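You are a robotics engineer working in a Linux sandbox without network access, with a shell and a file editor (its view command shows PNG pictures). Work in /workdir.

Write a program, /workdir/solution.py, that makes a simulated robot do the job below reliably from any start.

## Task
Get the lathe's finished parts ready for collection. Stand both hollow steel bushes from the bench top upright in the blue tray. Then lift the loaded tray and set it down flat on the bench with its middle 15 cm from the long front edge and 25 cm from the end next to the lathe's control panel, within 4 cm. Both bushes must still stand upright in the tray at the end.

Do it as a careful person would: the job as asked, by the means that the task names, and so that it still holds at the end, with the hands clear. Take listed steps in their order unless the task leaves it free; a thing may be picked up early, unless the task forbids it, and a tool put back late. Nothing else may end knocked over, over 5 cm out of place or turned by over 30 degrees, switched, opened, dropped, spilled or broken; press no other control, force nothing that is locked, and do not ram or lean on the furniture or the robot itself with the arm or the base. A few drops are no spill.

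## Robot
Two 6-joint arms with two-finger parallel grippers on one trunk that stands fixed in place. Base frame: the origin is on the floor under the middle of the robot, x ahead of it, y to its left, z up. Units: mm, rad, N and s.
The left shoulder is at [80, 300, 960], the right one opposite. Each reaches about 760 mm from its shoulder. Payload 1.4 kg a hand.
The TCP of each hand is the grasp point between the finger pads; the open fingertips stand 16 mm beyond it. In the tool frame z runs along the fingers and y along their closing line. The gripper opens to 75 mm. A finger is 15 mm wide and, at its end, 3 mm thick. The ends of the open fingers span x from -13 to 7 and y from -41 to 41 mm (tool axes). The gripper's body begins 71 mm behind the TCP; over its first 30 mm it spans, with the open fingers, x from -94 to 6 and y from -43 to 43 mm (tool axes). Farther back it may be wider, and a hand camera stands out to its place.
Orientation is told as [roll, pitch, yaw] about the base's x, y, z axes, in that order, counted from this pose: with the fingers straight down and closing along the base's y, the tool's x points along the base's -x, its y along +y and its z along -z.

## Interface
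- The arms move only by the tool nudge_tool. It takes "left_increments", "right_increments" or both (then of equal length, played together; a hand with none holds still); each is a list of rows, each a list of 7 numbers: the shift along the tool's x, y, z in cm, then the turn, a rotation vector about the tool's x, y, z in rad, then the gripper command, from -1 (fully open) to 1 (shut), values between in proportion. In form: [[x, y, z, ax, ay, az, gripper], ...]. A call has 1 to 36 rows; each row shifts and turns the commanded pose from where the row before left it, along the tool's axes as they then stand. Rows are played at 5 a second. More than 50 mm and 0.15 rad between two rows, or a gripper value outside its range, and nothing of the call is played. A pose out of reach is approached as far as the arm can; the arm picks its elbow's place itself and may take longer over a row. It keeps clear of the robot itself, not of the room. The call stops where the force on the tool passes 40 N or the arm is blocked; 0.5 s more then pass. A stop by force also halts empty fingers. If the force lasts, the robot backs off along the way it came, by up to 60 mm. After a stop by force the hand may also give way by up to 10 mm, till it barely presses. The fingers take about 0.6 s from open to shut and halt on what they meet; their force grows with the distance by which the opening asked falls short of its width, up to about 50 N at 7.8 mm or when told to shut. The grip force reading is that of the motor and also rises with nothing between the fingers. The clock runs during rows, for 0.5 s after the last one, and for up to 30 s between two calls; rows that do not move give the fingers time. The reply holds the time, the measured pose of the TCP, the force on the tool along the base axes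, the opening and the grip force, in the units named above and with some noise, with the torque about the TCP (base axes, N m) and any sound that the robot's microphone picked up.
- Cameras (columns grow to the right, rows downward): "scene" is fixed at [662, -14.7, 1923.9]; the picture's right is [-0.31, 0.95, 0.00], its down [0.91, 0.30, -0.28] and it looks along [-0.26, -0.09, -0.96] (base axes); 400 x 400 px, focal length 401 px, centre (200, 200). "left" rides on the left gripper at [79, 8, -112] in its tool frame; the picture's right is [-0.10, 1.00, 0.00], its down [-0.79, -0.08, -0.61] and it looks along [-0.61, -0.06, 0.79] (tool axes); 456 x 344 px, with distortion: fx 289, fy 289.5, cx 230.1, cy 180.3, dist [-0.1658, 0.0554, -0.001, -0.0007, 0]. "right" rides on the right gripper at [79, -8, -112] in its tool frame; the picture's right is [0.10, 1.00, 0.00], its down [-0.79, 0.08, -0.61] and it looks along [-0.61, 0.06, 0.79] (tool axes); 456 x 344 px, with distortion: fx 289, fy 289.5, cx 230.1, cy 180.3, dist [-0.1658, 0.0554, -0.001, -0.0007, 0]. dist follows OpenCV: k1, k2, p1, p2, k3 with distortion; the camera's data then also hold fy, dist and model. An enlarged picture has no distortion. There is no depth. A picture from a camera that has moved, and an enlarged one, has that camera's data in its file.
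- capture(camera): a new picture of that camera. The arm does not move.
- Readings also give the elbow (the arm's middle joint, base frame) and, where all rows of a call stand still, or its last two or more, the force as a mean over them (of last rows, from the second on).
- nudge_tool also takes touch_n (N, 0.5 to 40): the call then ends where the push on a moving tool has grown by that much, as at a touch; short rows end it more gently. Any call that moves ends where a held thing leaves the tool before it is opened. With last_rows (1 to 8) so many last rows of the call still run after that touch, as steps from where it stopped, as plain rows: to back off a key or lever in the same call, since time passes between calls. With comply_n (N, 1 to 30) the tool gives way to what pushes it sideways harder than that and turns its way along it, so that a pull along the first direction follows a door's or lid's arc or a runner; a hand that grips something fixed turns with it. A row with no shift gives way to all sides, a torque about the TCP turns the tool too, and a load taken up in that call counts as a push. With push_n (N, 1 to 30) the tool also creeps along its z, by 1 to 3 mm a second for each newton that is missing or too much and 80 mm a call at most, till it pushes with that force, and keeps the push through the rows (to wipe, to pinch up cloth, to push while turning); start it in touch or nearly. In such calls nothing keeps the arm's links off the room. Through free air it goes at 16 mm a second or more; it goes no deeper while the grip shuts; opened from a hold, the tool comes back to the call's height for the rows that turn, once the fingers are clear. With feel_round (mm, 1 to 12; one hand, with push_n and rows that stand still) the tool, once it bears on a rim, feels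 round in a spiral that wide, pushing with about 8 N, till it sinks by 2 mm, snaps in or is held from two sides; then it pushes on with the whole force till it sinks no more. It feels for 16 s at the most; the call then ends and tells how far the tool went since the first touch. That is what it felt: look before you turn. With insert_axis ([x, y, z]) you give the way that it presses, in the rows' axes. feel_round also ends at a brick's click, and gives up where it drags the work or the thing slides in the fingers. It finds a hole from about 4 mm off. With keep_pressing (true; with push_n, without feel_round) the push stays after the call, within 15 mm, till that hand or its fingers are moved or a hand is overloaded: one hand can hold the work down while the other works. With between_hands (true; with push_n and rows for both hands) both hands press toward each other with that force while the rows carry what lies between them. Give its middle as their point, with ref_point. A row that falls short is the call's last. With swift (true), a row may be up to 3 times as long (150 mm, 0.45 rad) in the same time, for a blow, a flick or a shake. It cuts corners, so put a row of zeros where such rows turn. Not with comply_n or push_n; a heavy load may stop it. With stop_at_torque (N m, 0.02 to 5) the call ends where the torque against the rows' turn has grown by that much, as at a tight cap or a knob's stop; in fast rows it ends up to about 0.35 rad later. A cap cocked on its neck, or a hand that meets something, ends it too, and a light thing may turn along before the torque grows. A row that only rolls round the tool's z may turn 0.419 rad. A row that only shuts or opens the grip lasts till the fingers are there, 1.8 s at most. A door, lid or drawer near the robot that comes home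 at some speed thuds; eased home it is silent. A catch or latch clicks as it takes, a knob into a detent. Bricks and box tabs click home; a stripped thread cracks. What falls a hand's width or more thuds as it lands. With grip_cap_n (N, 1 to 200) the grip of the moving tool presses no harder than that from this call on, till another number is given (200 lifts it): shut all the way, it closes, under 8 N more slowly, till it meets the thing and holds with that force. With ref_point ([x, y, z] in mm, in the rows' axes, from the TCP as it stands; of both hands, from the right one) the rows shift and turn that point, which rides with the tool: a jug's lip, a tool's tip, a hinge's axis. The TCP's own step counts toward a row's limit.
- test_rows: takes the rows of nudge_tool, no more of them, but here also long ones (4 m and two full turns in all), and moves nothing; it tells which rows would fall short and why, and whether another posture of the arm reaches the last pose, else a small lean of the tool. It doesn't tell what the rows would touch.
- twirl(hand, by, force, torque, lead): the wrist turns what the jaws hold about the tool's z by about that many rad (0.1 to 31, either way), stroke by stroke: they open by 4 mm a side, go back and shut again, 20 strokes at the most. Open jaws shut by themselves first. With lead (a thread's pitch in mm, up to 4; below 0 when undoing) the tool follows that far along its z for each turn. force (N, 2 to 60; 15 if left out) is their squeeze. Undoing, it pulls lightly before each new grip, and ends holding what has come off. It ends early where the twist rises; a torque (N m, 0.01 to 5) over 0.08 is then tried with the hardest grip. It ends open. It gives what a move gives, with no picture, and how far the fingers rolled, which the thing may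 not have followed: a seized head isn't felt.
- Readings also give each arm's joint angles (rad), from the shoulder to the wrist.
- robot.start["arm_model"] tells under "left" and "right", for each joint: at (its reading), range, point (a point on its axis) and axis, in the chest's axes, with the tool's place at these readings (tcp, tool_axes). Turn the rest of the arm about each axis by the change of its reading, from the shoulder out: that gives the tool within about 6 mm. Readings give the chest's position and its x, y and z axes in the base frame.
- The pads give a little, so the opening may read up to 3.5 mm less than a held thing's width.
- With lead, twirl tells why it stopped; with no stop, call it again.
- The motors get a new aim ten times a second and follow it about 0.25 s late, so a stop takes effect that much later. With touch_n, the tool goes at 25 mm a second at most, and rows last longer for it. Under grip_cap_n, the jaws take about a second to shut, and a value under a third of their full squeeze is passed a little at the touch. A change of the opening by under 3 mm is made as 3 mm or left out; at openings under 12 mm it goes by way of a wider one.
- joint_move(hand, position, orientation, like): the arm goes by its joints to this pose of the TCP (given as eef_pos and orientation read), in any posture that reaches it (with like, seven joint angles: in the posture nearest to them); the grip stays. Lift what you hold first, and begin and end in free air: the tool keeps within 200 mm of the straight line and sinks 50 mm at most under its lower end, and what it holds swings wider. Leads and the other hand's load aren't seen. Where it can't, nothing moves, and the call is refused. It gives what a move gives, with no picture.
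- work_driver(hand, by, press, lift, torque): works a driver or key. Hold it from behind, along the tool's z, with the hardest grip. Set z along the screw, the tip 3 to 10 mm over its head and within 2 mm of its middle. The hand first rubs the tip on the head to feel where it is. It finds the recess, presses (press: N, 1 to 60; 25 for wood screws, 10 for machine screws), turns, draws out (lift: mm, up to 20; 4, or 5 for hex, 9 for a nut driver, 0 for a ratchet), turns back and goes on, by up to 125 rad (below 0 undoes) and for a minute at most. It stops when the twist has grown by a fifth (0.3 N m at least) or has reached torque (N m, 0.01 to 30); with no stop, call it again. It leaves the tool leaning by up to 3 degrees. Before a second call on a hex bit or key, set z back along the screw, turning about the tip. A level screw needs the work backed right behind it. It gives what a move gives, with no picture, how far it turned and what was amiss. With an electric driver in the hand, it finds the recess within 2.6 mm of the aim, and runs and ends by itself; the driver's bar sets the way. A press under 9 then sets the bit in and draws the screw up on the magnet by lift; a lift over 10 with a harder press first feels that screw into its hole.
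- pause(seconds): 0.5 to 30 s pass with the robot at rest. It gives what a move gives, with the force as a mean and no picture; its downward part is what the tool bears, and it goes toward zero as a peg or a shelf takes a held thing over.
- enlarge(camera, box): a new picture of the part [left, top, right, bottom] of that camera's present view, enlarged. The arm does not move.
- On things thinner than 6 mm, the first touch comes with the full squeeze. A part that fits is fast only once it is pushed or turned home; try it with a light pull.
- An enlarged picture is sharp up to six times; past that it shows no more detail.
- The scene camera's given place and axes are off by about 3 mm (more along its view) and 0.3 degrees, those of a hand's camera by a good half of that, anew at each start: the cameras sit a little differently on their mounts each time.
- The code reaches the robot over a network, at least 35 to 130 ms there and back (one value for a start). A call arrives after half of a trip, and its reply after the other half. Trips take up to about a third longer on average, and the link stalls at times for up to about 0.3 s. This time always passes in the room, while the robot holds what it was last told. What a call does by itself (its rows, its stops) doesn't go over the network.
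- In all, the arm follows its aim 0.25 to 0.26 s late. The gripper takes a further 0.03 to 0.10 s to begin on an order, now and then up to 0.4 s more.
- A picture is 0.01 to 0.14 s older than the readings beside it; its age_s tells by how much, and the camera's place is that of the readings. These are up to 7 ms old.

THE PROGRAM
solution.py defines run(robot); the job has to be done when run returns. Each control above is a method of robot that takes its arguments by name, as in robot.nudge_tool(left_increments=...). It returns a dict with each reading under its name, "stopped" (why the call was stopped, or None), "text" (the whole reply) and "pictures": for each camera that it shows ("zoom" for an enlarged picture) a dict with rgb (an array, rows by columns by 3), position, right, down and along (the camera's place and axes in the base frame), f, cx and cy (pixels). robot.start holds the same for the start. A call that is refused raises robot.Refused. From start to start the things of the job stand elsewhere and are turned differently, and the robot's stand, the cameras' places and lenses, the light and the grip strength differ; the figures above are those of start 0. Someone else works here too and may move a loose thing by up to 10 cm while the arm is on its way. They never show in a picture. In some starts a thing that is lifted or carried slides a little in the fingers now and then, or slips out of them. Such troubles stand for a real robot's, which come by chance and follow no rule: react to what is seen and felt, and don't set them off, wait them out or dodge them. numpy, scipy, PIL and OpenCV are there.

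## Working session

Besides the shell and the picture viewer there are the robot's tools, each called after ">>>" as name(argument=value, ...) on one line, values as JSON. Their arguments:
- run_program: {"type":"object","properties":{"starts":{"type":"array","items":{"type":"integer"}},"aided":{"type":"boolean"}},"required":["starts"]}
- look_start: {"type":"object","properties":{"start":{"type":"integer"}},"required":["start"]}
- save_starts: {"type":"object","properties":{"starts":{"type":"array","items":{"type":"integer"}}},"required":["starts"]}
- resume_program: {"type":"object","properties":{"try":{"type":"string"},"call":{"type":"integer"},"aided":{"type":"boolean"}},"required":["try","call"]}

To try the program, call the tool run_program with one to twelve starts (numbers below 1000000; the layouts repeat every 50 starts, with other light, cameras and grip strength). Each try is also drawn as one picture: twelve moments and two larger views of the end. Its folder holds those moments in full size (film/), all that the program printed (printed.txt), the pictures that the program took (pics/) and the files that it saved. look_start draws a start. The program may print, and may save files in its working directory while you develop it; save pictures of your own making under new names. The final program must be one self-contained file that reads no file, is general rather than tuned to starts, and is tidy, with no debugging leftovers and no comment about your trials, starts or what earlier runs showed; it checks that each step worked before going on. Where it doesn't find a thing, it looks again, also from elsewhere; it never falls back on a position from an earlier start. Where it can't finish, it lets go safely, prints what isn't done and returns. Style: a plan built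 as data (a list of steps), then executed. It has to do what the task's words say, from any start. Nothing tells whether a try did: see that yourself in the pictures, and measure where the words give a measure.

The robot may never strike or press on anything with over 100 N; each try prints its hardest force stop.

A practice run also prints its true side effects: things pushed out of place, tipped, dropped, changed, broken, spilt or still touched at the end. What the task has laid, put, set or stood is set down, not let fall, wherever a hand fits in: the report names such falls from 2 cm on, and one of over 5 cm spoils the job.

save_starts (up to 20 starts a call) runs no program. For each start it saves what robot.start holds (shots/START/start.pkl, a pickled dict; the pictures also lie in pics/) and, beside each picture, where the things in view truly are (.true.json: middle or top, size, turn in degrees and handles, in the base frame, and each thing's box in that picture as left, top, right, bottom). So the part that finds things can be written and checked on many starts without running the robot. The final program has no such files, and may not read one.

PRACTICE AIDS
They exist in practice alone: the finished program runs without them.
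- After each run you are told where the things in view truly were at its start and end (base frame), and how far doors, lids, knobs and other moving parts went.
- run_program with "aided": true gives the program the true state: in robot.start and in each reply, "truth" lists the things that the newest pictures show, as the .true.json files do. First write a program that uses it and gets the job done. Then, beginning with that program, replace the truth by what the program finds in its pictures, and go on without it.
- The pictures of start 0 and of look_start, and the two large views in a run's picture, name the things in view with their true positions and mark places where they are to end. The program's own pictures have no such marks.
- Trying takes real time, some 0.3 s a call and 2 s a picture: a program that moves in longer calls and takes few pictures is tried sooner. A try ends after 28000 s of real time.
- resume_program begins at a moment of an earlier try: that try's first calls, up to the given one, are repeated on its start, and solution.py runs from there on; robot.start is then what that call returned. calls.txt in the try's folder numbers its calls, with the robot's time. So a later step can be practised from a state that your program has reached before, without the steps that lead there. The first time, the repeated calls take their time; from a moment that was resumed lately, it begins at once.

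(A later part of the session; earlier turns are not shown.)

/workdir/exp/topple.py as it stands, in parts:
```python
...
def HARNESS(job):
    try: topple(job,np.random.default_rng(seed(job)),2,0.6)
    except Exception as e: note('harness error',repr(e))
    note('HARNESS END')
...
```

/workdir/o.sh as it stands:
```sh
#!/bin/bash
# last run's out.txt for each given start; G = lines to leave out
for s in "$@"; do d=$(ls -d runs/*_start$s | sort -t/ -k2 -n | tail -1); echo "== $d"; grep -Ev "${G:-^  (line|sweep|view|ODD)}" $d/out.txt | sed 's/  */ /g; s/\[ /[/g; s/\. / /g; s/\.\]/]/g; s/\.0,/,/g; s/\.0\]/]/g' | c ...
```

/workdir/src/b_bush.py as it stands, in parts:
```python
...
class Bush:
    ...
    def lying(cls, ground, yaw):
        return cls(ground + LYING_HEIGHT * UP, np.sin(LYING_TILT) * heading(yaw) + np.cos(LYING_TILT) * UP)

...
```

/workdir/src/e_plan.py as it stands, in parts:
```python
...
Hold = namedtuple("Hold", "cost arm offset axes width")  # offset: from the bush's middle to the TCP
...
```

```bash
cd /workdir && cat > h.sh <<'E'
#!/bin/bash
for s in "$@"; do G='^  (line|sweep|view|ODD|tray|learn|way|wanted)|^ODD|^STEP|^  bush.* 0\.[0-3]. |^  lying.* 0\.[0-2]. ' ./o.sh $s | sed -n '1p;/HARNESS END/,/^CARRY/p' | sed 's/array//g; s/np.float64//g; s/Hold(cost=/hold /; s/arm=<[^>]*>//; s/ y-\?[0-9]* t/ t/; s/ z\[.*//' | grep -v '^ \[\|^ *\[' | cut -c1-130; done
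E
chmod +x h.sh; ./h.sh 301 311
```

```text
== runs/022_start301
HARNESS END
 bush [562.4 84.6 900 ] 0.75 T=[563, 78, 900] y57.0 t0
 lying -178 [476 -196.2 897.6] 0.43 T=[476, -204, 898] y87.0 t96
RIGHT ((37.35407864543757), hold (29.243548313348445), .Arm object at 0x7fc0e7f7e0d0>, offset=([-8.5, -0.3, 2.4]), axes=
 sight bush [6.4 -4.5 3.5] [0.1 0 -0.6] 0.52 T=[476, -204, 898] y87.0 t96
 sight bush [-2.2 -1.6 1.7] [0.1 -1.7 -0.6] 0.44 T=[476, -204, 898] y87.0 t96
 sight bush [-6.5 -0.6 3.3] [-0 -1.7 0.6] 0.40 T=[476, -204, 898] y87.0 t96
 grip 0 33.7 58.0
 PEEK [472.4 -261.8 935.7] T=[467, -263, 924] y20.0 t23
 PEEK [488.5 -251.3 924.4] T=[486, -254, 914] y20.0 t19
 grip 52.0 51.3 0.1
 bush [562.5 84.6 900 ] 0.75 T=[563, 78, 900] y57.0 t0
 bush [482.4 -257.5 900 ] 0.63 T=[482, -265, 900] y24.0 t0
PLAN [('left', ([562.5, 84.6, 900 ]), 'cost 4.3 lean 52'), ('right', ([482.4, -257.5, 900 ]), 'cost 20.4 lean 38')] | carry 56.3 l
 sight bush [1.9 -8.7 5.6] [1.1 1.1 -0 ] 0.55 T=[482, -265, 900] y24.0 t0
 sight bush [0.7 -2 -0.8] [0 0.3 0 ] 0.53 T=[482, -265, 900] y24.0 t0
 sight bush [-0.1 1.8 -0.3] [0.3 0.3 -0 ] 0.45 T=[482, -265, 900] y24.0 t0
PULL r 425 cost -21.6 beyond 24 lean 56 [-57.7 -16.3 -0 ] [-0.1 0.1 2.4 -0.3 1.4 1.5]
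 SHOT tip [511.5 -252.9 913.6] F [0.8, -0.1, 3.3] T=[482, -265, 900] y24.0 t0
 SHOT tip [460.7 -270.3 918.1] F [4.7, 1, 0.4] T=[441, -278, 900] y23.0 t0
 bush [434.6 -270.2 900 ] 0.83 T=[434, -278, 900] y23.0 t0
 bush [562.5 84.6 900 ] 0.75 T=[563, 78, 900] y57.0 t0
PLAN [('right', ([434.6, -270.2, 900 ]), 'cost 2.7 lean 38'), ('right', ([562.5, 84.6, 900 ]), 'cost 8.0 lean 52')] | carry 54.7 r
 sight bush [4.4 -6.2 4.3] [0.3 1.1 -0 ] 0.52 T=[434, -278, 900] y23.0 t0
 sight bush [-2.2 -1.5 0.6] [-0.3 -1.1 0 ] 0.51 T=[434, -278, 900] y23.0 t0
 sight bush [2 0.6 -1.4] [0 -1.7 0 ] 0.52 T=[434, -278, 900] y23.0 t0
 grip 0 30.9 58.1
 PEEK [547.4 -208.6 946.2] T=[549, -216, 940] y-13.0 t2
 PEEK [616.5 -184.6 929.6] T=[617, -194, 922] y37.0 t3
TROUBLE the tray is no longer where it was
 grip 50.9 50.7 0.0
 bush [429.6 -267.2 900 ] 0.82 T=[430, -275, 900] y18.0 t0
 bush [562.6 84.6 900 ] 0.76 T=[563, 78, 900] y57.0 t0
PLAN [('right', ([429.6, -267.2, 900 ]), 'cost 54.6 lean 45'), ('right', ([562.6, 84.6, 900 ]), 'cost 62.8 lean 48')] | carry 264.
 sight bush [3.5 -6.8 6 ] [-0.3 0.6 0 ] 0.53 T=[430, -275, 900] y18.0 t0
 sight bush [1.9 -0.7 -1.3] [0 -1.1 0 ] 0.63 T=[430, -275, 900] y18.0 t0
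 sight bush [1.8 0.9 -0.8] [0.3 -1.4 0 ] 0.59 T=[430, -275, 900] y18.0 t0
 grip 0 30.9 57.8
 PEEK [616.2 -82.4 946 ] T=[621, -90, 936] y14.0 t3
 sight tray [-8.5 7.2 -1.3] [5.4 -2.2 -2.7] 0.26 T=[754, -37, 894] y-155.0 t0
 PEEK [637.1 -74.6 934.6] T=[632, -78, 924] y10.0 t17
 grip 52.0 51.7 0.0
 bush [573.8 89.6 899.9] 0.56 T=[563, 78, 900] y57.0 t0
TROUBLE no hand can carry the tray to its place
 bush [568.8 82.1 903.1] 0.54 T=[563, 78, 900] y57.0 t0
TROUBLE no hand can carry the tray to its place
 bush [568.3 80.8 903.6] 0.55 T=[563, 78, 900] y57.0 t0
TROUBLE no hand can carry the tray to its place
 bush [573.6 88.2 900.4] 0.56 T=[563, 78, 900] y57.0 t0
TROUBLE no hand can carry the tray to its place
FINAL tray [788.7 -29 880 ] goal [482.3 204.3 880 ] [(([573.6, 88.2, 900 ]), np.True_)] t 350.0 366.9
FINAL true miss [288 -234] goal error [2.3 4.3]
== runs/022_start311
HARNESS END
 bush [384.5 -341.2 900 ] 0.77 T=[386, -340, 900] y-31.0 t0
 lying -40 [344.9 -48.8 901.6] 0.59 T=[345, -47, 902] y-126.0 t96
RIGHT ((8.763870677189068), hold (2.5662876663990484), .Arm object at 0x7fbd50bd60d0>, offset=([7 , -8.6, 7.8]), axes=([
 sight bush [-3.2 -2.8 3.4] [-0.4 -0.4 -0.3] 0.48 T=[345, -47, 902] y-126.0 t96
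 sight bush [1.4 1 -0 ] [-0 0 -0.3] 0.52 T=[345, -47, 902] y-126.0 t96
 sight bush [1.4 1.3 -2.2] [4 4.5 0.9] 0.45 T=[345, -47, 902] y-126.0 t96
 grip 0 31.4 53.1
 PEEK [348.3 -50.5 938.2] T=[345, -42, 932] y-125.0 t22
 PEEK [356.2 -46 915.1] T=[352, -37, 910] y-124.0 t21
 grip 52.0 52.4 0.1
 bush [343 -45 904] 0.86 T=[343, -43, 904] y-120.0 t0
 bush [384.5 -341.2 900 ] 0.76 T=[386, -340, 900] y-31.0 t0
PLAN [('right', ([343., -45., 904]), 'cost 0.9 lean 32'), ('right', ([384.5, -341.2, 900 ]), 'cost 2.6 lean 38')] | carry 34.7 lef
 sight bush [1.4 -12.8 -8.1] [-0.6 0.6 0 ] 0.55 T=[343, -43, 904] y-120.0 t0
 sight bush [2.6 2.8 -1.4] [-2 2.9 0 ] 0.50 T=[343, -43, 904] y-120.0 t0
 sight bush [0.1 1.7 0.9] [0.9 -0.6 0 ] 0.45 T=[343, -43, 904] y-120.0 t0
 grip 0 30.8 52.8
 PEEK [320.2 -18.6 922.4] T=[319, -17, 912] y-144.0 t2
 sight tray [4.3 1.3 2.5] [-1.6 0.9 0.3] 0.46 T=[370, -74, 894] y100.0 t0
 PEEK [325.4 -10.3 911.6] T=[329, -6, 904] y-145.0 t1
 grip 52.0 52.0 0.1
 bush [329.4 -7.5 904 ] 0.82 T=[329, -6, 904] y-145.0 t0
 bush [384.5 -341.2 900 ] 0.76 T=[386, -340, 900] y-31.0 t0
PLAN [('right', ([384.5, -341.2, 900 ]), 'cost 2.6 lean 38')] | carry 25.2 left [1.5 83.5 23.5]
 sight bush [-6.3 4.6 -12.1] [0 4.6 0 ] 0.55 T=[386, -340, 900] y-31.0 t0
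 sight bush [2.9 -0.3 -2.1] [0 2 0] 0.72 T=[386, -340, 900] y-31.0 t0
 sight bush [1.5 -0.2 1.7] [0 0.6 0 ] 0.71 T=[386, -340, 900] y-31.0 t0
 grip 0 30.8 52.6
 PEEK [340.1 -151.1 950.9] T=[335, -139, 940] y-35.0 t2
 sight tray [8.1 -7.1 5.7] [-1.2 0.9 0.2] 0.47 T=[370, -74, 894] y100.0 t0
 PEEK [351.3 -148 908.1] T=[356, -142, 904] y-36.0 t0
 grip 52.0 52.0 0.0
 bush [355.2 -143 904 ] 0.82 T=[356, -142, 904] y-36.0 t0
 bush [329.4 -7.5 904 ] 0.82 T=[329, -6, 904] y-145.0 t0
CARRY left 15.9 [3.8 83.5 23.5] lean 25 [0 0 -10]
```

```bash
cd /workdir && G='^  (view|ODD|learn|way|wanted|sight|bush|lying|front|end|goal)|^ODD|^STEP|^PLAN' ./o.sh 301 | sed 's/match.*T=/T=/; s/trim.*//; s/ z\[.*//' | grep -v '^ *\[' | cut -c1-110 | head -90
```

```text
== runs/022_start301
 sweep left [317.3 301.2 986 ] miss [-0.5 -1.2 -0 ] q [-0 -0.3 2.1 0.9 1.6 -0 ]
 sweep left [174.1 544.7 1020 ] miss [-1.5 3.8 -1.9] q [-1.1 -0.1 1.8 1.2 1.6 -0 ]
 sweep right [317.7 -300.2 985.7] miss [-0.4 -1.8 -0.9] q [0 -0.3 2.1 0.9 1.6 -0 ]
 sweep right [174.1 -544.7 1020 ] miss [-0.1 0.6 -0.1] q [-1.1 -0.1 1.8 1.2 1.6 -0 ]
 tray [402.8 -53.3 880 ] 90.0 T=[404, -60, 894] y-90.0 t0
 sweep left [432.3 450 965 ] miss [-2.6 -1.1 -2.4] q [-0.4 0.5 1.2 1.2 1.5 -0.4]
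 sweep left [431.4 449.6 987.9] miss [-2.5 -2.2 7.3] q [-0.4 0.5 1.2 1.2 1.5 -0.4]
 sweep left [174.1 544.7 1020 ] miss [-2.4 -0.3 -0.3] q [-1.1 -0.1 1.8 1.2 1.6 -0 ]
 sweep right [424.5 -330.2 989.5] miss [-1.1 0.2 -2 ] q [-0.1 -0.1 1.9 0.6 1.6 -0 ]
 line right [430.6 -330.7 961.6] miss [-0.5 0.3 -2.5] [0.1 0.5 0.3] 
 line right [447.6 -332.1 934.4] miss [-1.5 -0.3 -4.5] [-0.2 0.4 0.2] 
 line right [447.6 -332.1 934.4] miss [0.4 -0.4 0.6] [-0.1 0.3 0.2] 
 line right [467 -333.8 909 ] miss [2.4 2.1 2.6] [-0.3 0 0.2] 
 line right [467 -333.8 909 ] miss [1.8 0.8 3.2] [-0.3 -0.1 0.1] 
 line right [467 -333.8 909 ] miss [-0.9 0.1 -1.9] [-0.2 0.2 0 ] 
 grip 0 30.9 58.2
 line right [467 -333.8 960 ] miss [3.2 -1.4 -0.3] [-0.4 -2.3 -0.1] 
 line right [482.7 -304.5 960 ] miss [5 0.8 -6.3] [-0.3 -1.8 0.3] 
 line right [482.7 -304.5 960 ] miss [2.2 -0.2 -5.8] [-0.2 -1.3 0.2] 
 line right [482.7 -304.5 960 ] miss [3.5 -1.6 1.7] [-0.2 -1.5 0.1] 
 STOP stopped in row 16 (right hand): the held thing left the tool; the commanded pose is now the measured one
harness trouble stopped in row 16 (right hand): the held thing left the tool; the commanded pose is now the me
 grip 38.0 38.1 0.1
 sweep right [174.1 -544.7 1020 ] miss [-2.5 2.2 8.5] q [-1.1 -0.1 1.8 1.2 1.6 -0 ]
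 sweep left [527.4 106 989.5] miss [8.1 -4.6 -0.3] q [0.4 0.5 1.3 0.7 1.6 0 ]
 line left [533 103.6 961.6] miss [5.2 -1.6 -1.3] [0.2 -0.4 0.4] 
 line left [548.8 97.1 934.4] miss [6.1 -0.6 -2.1] [0.3 -0.8 0.6] 
 line left [548.8 97.1 934.4] miss [-0.6 2 -1 ] [0.5 -0.3 0.6] 
 line left [566.8 89.6 909 ] miss [-2.6 1 -2.2] [0.5 -0.8 0.4] 
 line left [566.8 89.6 909 ] miss [-1.7 1.3 2.3] [0.5 -0.8 0.5] 
 grip 0 30.3 58.0
 line left [566.8 89.6 960 ] miss [2.1 -0.9 -3.9] [-0.3 -1.6 0.3] 
 line left [432.8 -60.4 960 ] miss [1.7 -1.2 6 ] [-1.5 -2 0.5] 
 line left [432.8 -60.4 960 ] miss [3.1 -1.8 6.3] [-1.8 -2.3 0.6] 
 line left [432.8 -60.4 960 ] miss [1.8 -1.1 -4.8] [-1.5 -2 0.5] 
harness trouble a pose is out of reach
 line left [431 -59.3 950.7] miss [2.6 -1.9 -16.4] [-0.5 -1 0.3] 
 line left [431 -59.3 950.7] miss [1.8 -1.9 -2.5] [-0.7 -1 0.2] 
 line left [458.5 -29.8 950.7] miss [2.8 -0.1 -1.3] [-0.7 -1.3 0.5] 
 line left [486 -0.3 950.7] miss [4.8 -0 2.2] [-0.8 -1.5 0.6] 
 line left [513.5 29.3 950.7] miss [2.6 0.1 1.3] [-0.7 -1.6 0.7] 
 line left [541 58.8 950.7] miss [3.1 2.1 2.4] [-0.6 -1.6 0.5] 
 line left [568.5 88.3 950.7] miss [1.8 4 3.1] [-0.2 -1.6 0.6] 
 line left [568.5 88.3 906.7] miss [0.7 4.4 1.9] [0.2 -0.6 0.5] 
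 grip 50.3 50.0 0.1
 sweep left [575 75.4 989.8] miss [3.3 4.4 7.9] q [0.4 0.6 1.2 0.6 1.6 0 ]
 sweep left [174.1 544.7 1020 ] miss [-3.7 -5.7 -0.3] q [-1.1 -0.1 1.8 1.2 1.6 -0 ]
HARNESS END
 tray [402.8 -53.3 880 ] 90.0 T=[404, -60, 894] y-90.0 t0
RIGHT (np.float64(37.35407864543757), Hold(cost=np.float64(29.243548313348445), arm=<<run_path>.Arm object at 
 sweep right [422.5 -197.8 978.6] miss [-0.8 -0.4 -2.3] q [0.3 -0 2 0.5 1.8 0.2]
 line right [428.9 -197.6 950.9] miss [-0.1 -1.6 -4.2] [-0.2 0.2 0.1] 
 line right [446.9 -197.1 924.5] miss [-0.7 -0.7 -4.9] [-0.2 0.2 0.3] 
 line right [446.9 -197.1 924.5] miss [0.2 -0.4 0.2] [-0.1 0.2 0.2] 
 line right [467.5 -196.5 899.9] miss [0.1 0.7 -1.2] [-0.3 0.3 0.3] 
 grip 0 33.7 58.0
 line right [467.5 -196.5 940.5] miss [11.8 4.5 17.2] [1.2 -4.3 0.6] 
 line right [467.5 -196.5 940.5] miss [12.5 6.2 -0.4] [1.8 -4.6 -0 ] 
 line right [469.4 -206.4 939.4] miss [11.6 7.6 -9.9] [2.6 -3 -0.4] 
 line right [469.4 -206.4 939.4] miss [9.7 8.2 -6.4] [2.5 -2.7 -0.3] 
 line right [469.4 -206.4 939.4] miss [11 8.1 1.3] [2.6 -3 -0.3] 
 line right [471.4 -216.4 934.5] miss [11.6 8.1 5.6] [3.1 -2.6 -0.1] 
 line right [471.4 -216.4 934.5] miss [11.5 8.4 0.9] [2.7 -2.8 -0 ] 
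 line right [473.3 -226.4 936 ] miss [11.5 9.3 -0.7] [3.1 -2.5 -0 ] 
 line right [475.3 -236.4 936.7] miss [9.5 9 0.4] [3.1 -2.7 0.1] 
 line right [477.3 -246.4 936.7] miss [9.9 7 1.5] [3.3 -3.3 -0.2] 
 line right [479.2 -256.4 936 ] miss [6.8 5.4 0.3] [3.3 -3.2 0.2] 
 PEEK [472.4 -261.8 935.7] T=[467, -263, 924] y20.0 t23
 line right [479.2 -256.4 936 ] miss [6.8 5.4 0.3] [3.3 -3.1 0.2] 
 line right [479.2 -256.4 936 ] miss [3.8 1.5 2 ] [3 -3.7 0.4] 
 line right [479.2 -256.4 936 ] miss [0.6 -0 1.6] [3 -3.7 0.3] 
 line right [479.2 -256.4 923.8] miss [-3.9 -0.4 -7.5] [2.7 -2.3 0.4] 
 line right [479.2 -256.4 923.8] miss [-6.1 -2.3 -4.8] [1.3 -0.7 0.2] 
 line right [479.2 -256.4 911.8] miss [-9.3 -5.1 -12.6] [-0.2 1.4 0 ] 
 PEEK [488.5 -251.3 924.4] T=[486, -254, 914] y20.0 t19
 grip 52.0 51.3 0.1
 line right [474.9 -273.6 973.9] miss [-5.6 -8.7 2.7] [-1.1 -0.9 0.2] 
 sweep right [174.1 -544.7 1020 ] miss [-2.9 0.3 -1.6] q [-1.1 -0.1 1.8 1.2 1.6 -0 ]
 tray [589.4 -143.1 880 ] 20.0 T=[588, -151, 921] y-159.0 t8
 sweep right [433.1 -259.4 976.9] miss [-1.2 2.5 0.5] q [-0.1 -0.3 2.5 -0.1 1.4 1.5]
 line right [438 -258.9 963.9] miss [1.3 0.5 -0.7] [0.2 0.1 0.3] 
 line right [451 -257.6 953.9] miss [4.8 0.6 3.7] [0.1 -0.6 0.1] 
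 line right [451 -257.6 953.9] miss [-3.5 0.7 -3.3] [0.1 0.1 0 ] 
 line right [451 -257.6 953.9] miss [-3 0.4 -2.6] [0.1 0.1 0 ] 
 line right [451 -257.6 953.9] miss [2 -0.6 4.5] [-0 -0.6 -0.1] 
PULL r 425 cost -21.6 beyond 24 lean 56 [-57.7 -16.3 -0 ] [-0.1 0.1 2.4 -0.3 1.4 1.5]
 line right [492.8 -253.4 945.9] miss [6.1 -2.6 4.9] [0.2 -0.6 -0.3] 
 line right [492.8 -253.4 945.9] miss [-1.3 -0.8 -4 ] [0.3 0.5 -0.1] 
 line right [492.8 -253.4 945.9] miss [-1.8 0 -0.9] [0.2 0.3 -0 ] 
```

View /workdir/runs/022_start301/film.png

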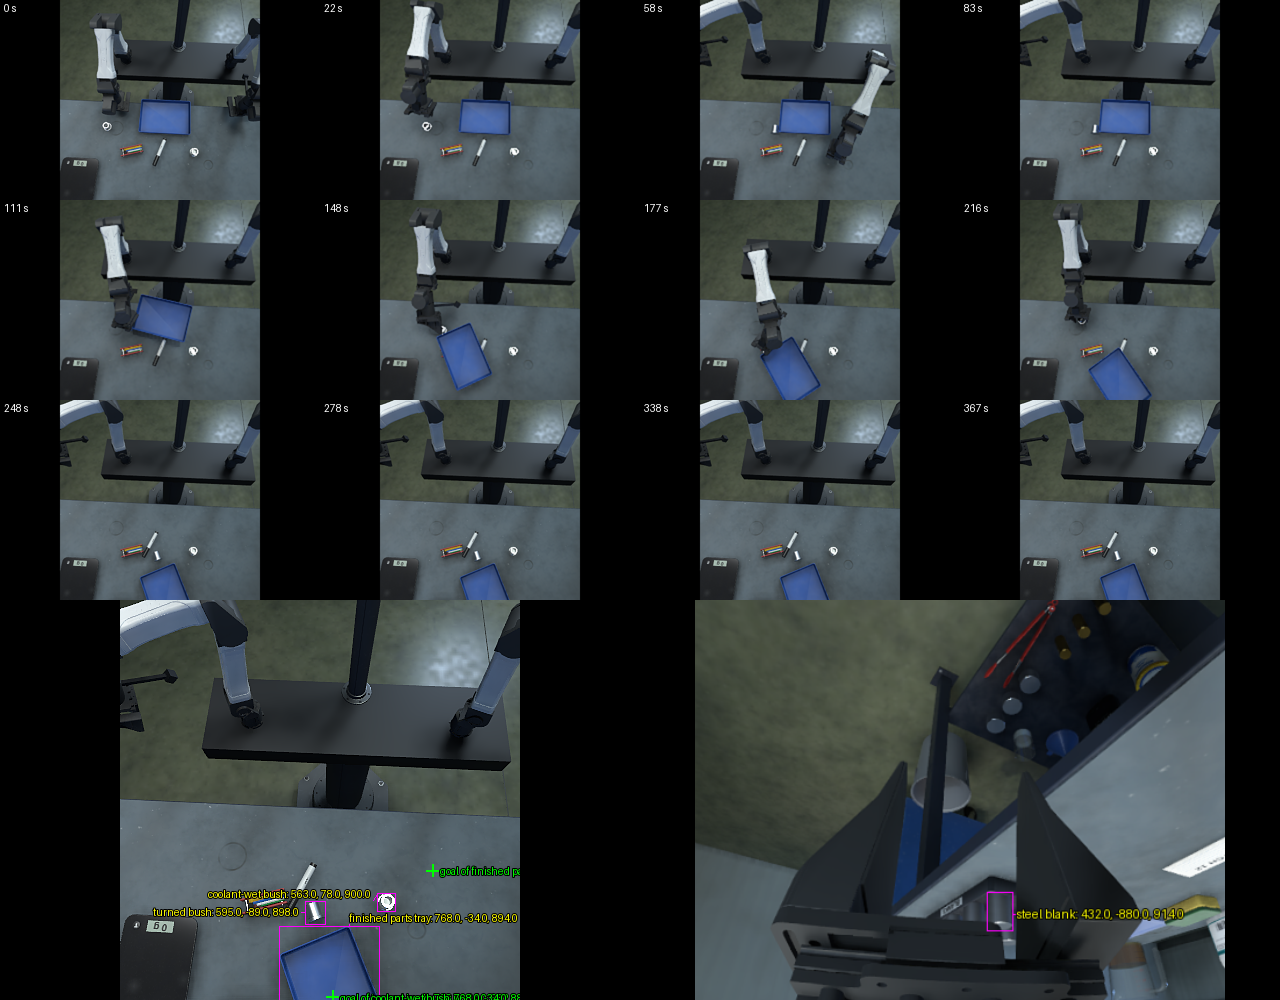

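```bash
cd /workdir && ls && cat build.sh && wc -l src/*.py && cat src/a_core.py src/b_bush.py
```

```text
__pycache__
build.sh
cal.py
dev.py
ed.py
exp
firsts.py
h.sh
kinfit.py
ly.py
mont.py
o.sh
pics
pulls.py
runs
shots
solution.py
src
src_old1
start0
t1.py
t10.py
t11.py
t12.py
t13.py
t2.py
t3.py
t4.py
t5.py
t6.py
t7.py
t8.py
t9.py
tab.py
v.png
#!/bin/bash
# ./build.sh [extra files]: development build;  ./build.sh final: the clean program
cd /workdir
if [ "$1" = final ]; then cat src/*.py | grep -v '#DBG' > solution.py; else cat src/*.py exp/dbg.py "$@" > solution.py; fi
python3 -m py_compile solution.py && python3 -m pyflakes solution.py 2>/dev/null; true
  132 src/a_core.py
  156 src/b_bush.py
  173 src/c_scene.py
  227 src/d_arm.py
  344 src/e_plan.py
  378 src/f_job.py
 1410 total
from collections import namedtuple
from contextlib import suppress
from copy import copy
from functools import lru_cache, partial
from itertools import product

import cv2
import numpy as np
from scipy import ndimage
from scipy.optimize import least_squares
from scipy.spatial.transform import Rotation

UP = np.array([0.0, 0.0, 1.0])
TOOL_DOWN = np.diag([-1.0, 1.0, -1.0])
SIDE = {"left": 1, "right": -1}

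# Arm: shoulder offset, upper arm, forearm (across, along), wrist link, TCP in the wrist's frame.
SHOULDER, UPPER, FORE_X, FORE_Z, WRIST = 20.0, 264.0, 60.0, 245.0, 74.1
TCP_OFFSET = np.array([44.05, 0.0, 166.1])
FORE, FORE_BEND = np.hypot(FORE_X, FORE_Z), np.arctan2(FORE_X, FORE_Z)
JOINT_MIN = np.array([-2.5, -1.5, 0.44, -1.5, 0.08, -2.02])
JOINT_MAX = np.array([2.5, 2.02, 2.72, 1.5, 3.06, 2.02])


def turn(vector):
    """Rotation matrix of a rotation vector."""
    return cv2.Rodrigues(np.asarray(vector, float))[0]


def turn_between(a, b):
    """Rotation vector, in a's own axes, that takes the frame a to b."""
    return Rotation.from_matrix(a.T @ b).as_rotvec()


def heading(angle):
    return np.array([np.cos(angle), np.sin(angle), 0.0])


def between(start, end, count):
    """So many even steps from one pose to another, the start left out."""
    twist = turn_between(start[1], end[1])
    return [(start[0] + (end[0] - start[0]) * s, start[1] @ turn(twist * s)) for s in np.arange(1, count + 1) / count]


def step_count(start, end, shift, angle):
    """How many steps of at most this shift and angle lead from one pose to another."""
    return int(max(np.linalg.norm(end[0] - start[0]) / shift, np.linalg.norm(turn_between(start[1], end[1])) / angle)) + 1


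def tool_frame(yaw, lean, roll=0.0):
    """Tool axes with the fingers leaning from straight down toward the heading yaw."""
    return turn(UP * yaw) @ turn([0, -lean, 0]) @ TOOL_DOWN @ turn(UP * roll)


def arm_root(hand):
    return np.array([60.0, 300.0 * SIDE[hand], 960.0])


def bearing(hand, point):
    """Heading and level distance of a point from the arm's root."""
    d = np.asarray(point)[:2] - arm_root(hand)[:2]
    return np.arctan2(d[1], d[0]), np.hypot(*d)


def forward(hand, q):
    """TCP position and tool axes at the joint angles q."""
    s = SIDE[hand]
    R = turn(-s * q[0] * UP)
    p = arm_root(hand) + R @ [SHOULDER, 0, 0]
    for angle, link in zip(q[1:4], ([0, 0, UPPER], [-FORE_X, 0, FORE_Z], [0, 0, WRIST])):
        R = R @ turn([0, angle, 0])
        p = p + R @ link
    R = R @ turn([-s * (q[4] - np.pi / 2), 0, 0]) @ turn(-s * q[5] * UP)
    return p + R @ TCP_OFFSET, R


def inverse(hand, p, R):
    """Joint angles, elbow up, for a pose of the TCP; None where there are none."""
    s = SIDE[hand]
    wrist = p - R @ TCP_OFFSET - arm_root(hand)
    azimuth = np.arctan2(wrist[1], wrist[0])
    local = turn(-azimuth * UP) @ R
    pitch = np.arctan2(local[0, 2], local[2, 2]) % (2 * np.pi)
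    local = turn([0, -pitch, 0]) @ local
    swing = np.arctan2(-local[1, 2], local[2, 2])
    roll = np.arctan2(-local[0, 1], local[0, 0])
    r = np.hypot(*wrist[:2]) - SHOULDER - WRIST * np.sin(pitch)
    z = wrist[2] - WRIST * np.cos(pitch)
    cosine = (r * r + z * z - UPPER ** 2 - FORE ** 2) / (2 * UPPER * FORE)
    if abs(cosine) > 1:
        return None
    bend = np.arccos(cosine)
    lift = np.arctan2(r, z) - np.arctan2(FORE * np.sin(bend), UPPER + FORE * np.cos(bend))
    elbow = bend + FORE_BEND
    q = np.array([-s * azimuth, lift, elbow, pitch - lift - elbow, np.pi / 2 - s * swing, -s * roll])
    return q if (q >= JOINT_MIN).all() and (q <= JOINT_MAX).all() else None


def project(view, points):
    """Pixel positions (array indices) of points of the base frame in a picture."""
    d = np.asarray(points, float) - view["position"]
    depth = np.maximum(d @ view["along"], 1.0)
    x, y = d @ view["right"] / depth, d @ view["down"] / depth
    if view.get("dist") is not None:
        k1, k2, p1, p2, k3 = view["dist"]
        r = np.minimum(x * x + y * y, 2.0)
        g = 1 + r * (k1 + r * (k2 + r * k3))
        x, y = x * g + 2 * p1 * x * y + p2 * (r + 2 * x * x), y * g + p1 * (r + 2 * y * y) + 2 * p2 * x * y
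    return np.stack([view["cx"] + view["f"] * x, view["cy"] + view.get("fy", view["f"]) * y], -1) - 0.5


def sight_lines(view, pixels):
    """Directions in the base frame along which a picture sees these pixels."""
    fy = view.get("fy", view["f"])
    xy = (np.asarray(pixels, float) + 0.5 - [view["cx"], view["cy"]]) / [view["f"], fy]
    if view.get("dist") is not None:
        flat = cv2.undistortPoints(xy.reshape(-1, 1, 2), np.eye(3), np.asarray(view["dist"], float))
        xy = flat.reshape(xy.shape)
    return xy[..., :1] * view["right"] + xy[..., 1:] * view["down"] + view["along"]


def onto_plane(view, pixels, z):
    lines = sight_lines(view, pixels)
    return view["position"] + lines * (z - view["position"][2]) / lines[..., 2:]


def sample(image, pixels):
    """Bilinear values of an image at an array of pixel positions; NaN outside it."""
    grid = np.asarray(pixels, np.float32).reshape(-1, pixels.shape[-2], 2)
    values = cv2.remap(image.astype(np.float32), grid, None, cv2.INTER_LINEAR,
                       borderMode=cv2.BORDER_CONSTANT, borderValue=(np.nan,) * 3)
    return values.reshape(pixels.shape[:-1] + image.shape[2:])


# ---------------------------------------------------------------- seeing bushes

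BENCH_Z = 880.0
BUSH_RADIUS, BUSH_HEIGHT, BORE_RADIUS, FLANGE_RADIUS, FLANGE_HEIGHT = 16.0, 40.0, 10.0, 19.5, 7.0
LYING_TILT, LYING_HEIGHT = np.radians(96), 17.5


class Bush:
    """A bush by its middle and its axis, which points away from the flange."""

    def __init__(self, middle, axis=UP):
        self.middle, self.axis = middle, axis

    @classmethod
    def standing(cls, ground):
        return cls(ground + BUSH_HEIGHT / 2 * UP)

    @classmethod
    def lying(cls, ground, yaw):
        return cls(ground + LYING_HEIGHT * UP, np.sin(LYING_TILT) * heading(yaw) + np.cos(LYING_TILT) * UP)

    @property
    def upright(self):
        return self.axis[2] > 0.7

    @property
    def foot(self):
        return self.middle - self.axis * BUSH_HEIGHT / 2

    @property
    def yaw(self):
        return np.arctan2(self.axis[1], self.axis[0])

    @property
    def frame(self):
        return turn(UP * self.yaw) @ turn([0, np.arccos(np.clip(self.axis[2], -1, 1)), 0])

    def rims(self):
        """Points round both its ends."""
        ends = ((FLANGE_RADIUS, 0), (BUSH_RADIUS, BUSH_HEIGHT))
        points = [radius * heading(a) + z * UP for radius, z in ends for a in np.arange(12) * np.pi / 6]
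        return self.foot + np.array(points) @ self.frame.T

    def edges(self, eye):
        """Points, counted from its middle, and tangents of the edges that it shows from eye."""
        toward = (eye - self.middle) @ self.frame
        front = np.arctan2(toward[1], toward[0])
        slope = np.hypot(*toward[:2]) / max(abs(toward[2]), 1e-3)
        if toward[2] > 0:
            arcs = ((BUSH_RADIUS - 0.9, BUSH_HEIGHT, 36, np.pi), (BORE_RADIUS, BUSH_HEIGHT, 30, np.pi),
                    (FLANGE_RADIUS - 0.8, FLANGE_HEIGHT, 22, 1.9), (FLANGE_RADIUS, 0.5, 10, 1.5))
        else:
            arcs = ((FLANGE_RADIUS - 0.4, 0, 40, np.pi), (FLANGE_RADIUS, FLANGE_HEIGHT - 0.5, 18, 1.5),
                    (BUSH_RADIUS, BUSH_HEIGHT - 0.5, 16, 1.5))
        points, tangents = [], []
        for radius, z, count, half in arcs:
            count = int(count * (np.clip(2.5 / (slope + 1e-3), 0.35, 1) if half == np.pi else 1))
            for a in front + half * (2 * (np.arange(count) + 0.5) / count - 1):
                points.append(radius * heading(a) + z * UP)
                tangents.append(heading(a + np.pi / 2))
        sides = [(BUSH_RADIUS, z) for z in np.linspace(FLANGE_HEIGHT + 3, BUSH_HEIGHT - 3, int(min(12, 9 * slope)))]
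        for radius, z in sides + [(FLANGE_RADIUS, z) for z in (2, 3.5, 5) if slope > 2]:
            for a in (front - 1.5, front + 1.5):
                points.append(radius * heading(a) + z * UP)
                tangents.append(UP)
        return (np.array(points) - UP * BUSH_HEIGHT / 2) @ self.frame.T, np.array(tangents) @ self.frame.T


def edge_field(view, blur):
    """Strength and direction of a picture's edges, as (strength, cos 2a, sin 2a) * strength."""
    image = cv2.GaussianBlur(np.sqrt(view["rgb"].astype(np.float32) + 4), (0, 0), blur)
    gx, gy = (cv2.Sobel(image, cv2.CV_32F, *order) for order in ((1, 0), (0, 1)))
    xx, yy, xy = (gx * gx).sum(2), (gy * gy).sum(2), (gx * gy).sum(2)
    size = np.sqrt(xx + yy) + 1e-6
    strength = size / (size + max(4 * np.median(size), np.percentile(size, 90))) * ~view.get("hidden", np.False_)
    return np.dstack([strength, strength * (xx - yy) / size ** 2, strength * 2 * xy / size ** 2])


def edge_match(view, field, points, tangents):
    """Mean agreement of model edges (last two axes of points) with a picture's edges."""
    pixels = project(view, points)
    along = project(view, points + tangents) - pixels
    along /= np.linalg.norm(along, axis=-1, keepdims=True) + 1e-9
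    f = np.nan_to_num(sample(field, pixels))
    return np.mean(f[..., 1] * (along[..., 1] ** 2 - along[..., 0] ** 2) - 2 * f[..., 2] * along[..., 0] * along[..., 1], -1)


def grid(*axes):
    return np.stack(np.meshgrid(*axes, indexing="ij"), -1).reshape(-1, len(axes))


def climb(score, start, steps, rounds=4):
    """Local maximum of a function that scores many parameter rows at once."""
    best, steps = np.array(start, float), np.array(steps, float)
    moves = grid(*[(0, -1, 1) if step else (0,) for step in steps])
    for _ in range(rounds):
        for _ in range(12):
            values = score(best + moves * steps)
            pick = int(np.argmax(values))
            if pick == 0:
                break
            best += moves[pick] * steps
        steps /= 2
    return best, float(values[pick])


def tipped(points, tilts):
    """Points turned by each of the small rotation vectors in tilts."""
    return points @ Rotation.from_rotvec(tilts).as_matrix().transpose(0, 2, 1)


def fit_bush(view, guesses, in_sight, span, depth=0.0, tilt=0.0):
    """The bush that best matches a picture within span of one of the guesses, and that match.

    in_sight tells for an eye and an array of points which of them can be seen.
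    With depth, its distance from the camera may differ that much; else it keeps to the guess's height.
    With tilt, its axis may differ by about that many rad.
    """
    toward = view["position"] - guesses[0].middle
    distance = np.linalg.norm(toward)
    toward /= distance
    across = np.cross(UP, toward)
    across /= np.linalg.norm(across)
    axes = np.array([across, np.cross(toward, across), toward] if depth else np.eye(3))
    coarse, fine = (edge_field(view, max(blur * view["f"] / distance, 0.7)) for blur in (0.7, 0.3))
    models = []
    for guess in guesses:
        points, tangents = guess.edges(view["position"])
        shown = in_sight(view["position"], guess.middle + points)
        models.append((guess, points[shown], tangents[shown]) if shown.sum() > 20 else (guess, points, tangents))

    def posed(guess, points, rows):
        pivot = guess.axis * BUSH_HEIGHT / 4
        return tipped(points - pivot, rows[:, 3:] @ guess.frame.T[:2]) + pivot + guess.middle + (rows[:, :3] @ axes)[:, None]

    def score(field, model, rows):
        guess, points, tangents = model
        match = edge_match(view, field, posed(guess, points, rows), tangents)
        return match - 0.02 * (rows[:, 3:] ** 2).sum(1) / max(tilt, 1e-3) ** 2

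    shifts = np.arange(-span, span + 0.1, 1.5)
    rows = grid(shifts, shifts, np.arange(-depth, depth + 0.1, distance / 20), [0], [0])
    values = np.array([np.concatenate([score(coarse, model, part) for part in np.array_split(rows, len(rows) // 4000 + 1)])
                       for model in models])
    steps = np.array([1, 1, distance / 40 if depth else 0, tilt / 2, tilt / 2])
    fits = []
    for _ in range(3 + len(models) // 2):
        which, index = np.unravel_index(np.argmax(values), values.shape)
        values[which, np.abs(rows[:, :2] - rows[index, :2]).max(1) < 2] = -1
        row, _ = climb(partial(score, coarse, models[which]), rows[index], steps, 2)
        fits.append((guesses[which], *climb(partial(score, fine, models[which]), row, steps / 2, 3)))
    guess, row, match = max(fits, key=lambda fit: fit[2])
    middle, tip = posed(guess, np.array([np.zeros(3), guess.axis]), row[None])[0]
    return Bush(middle, tip - middle), match
```

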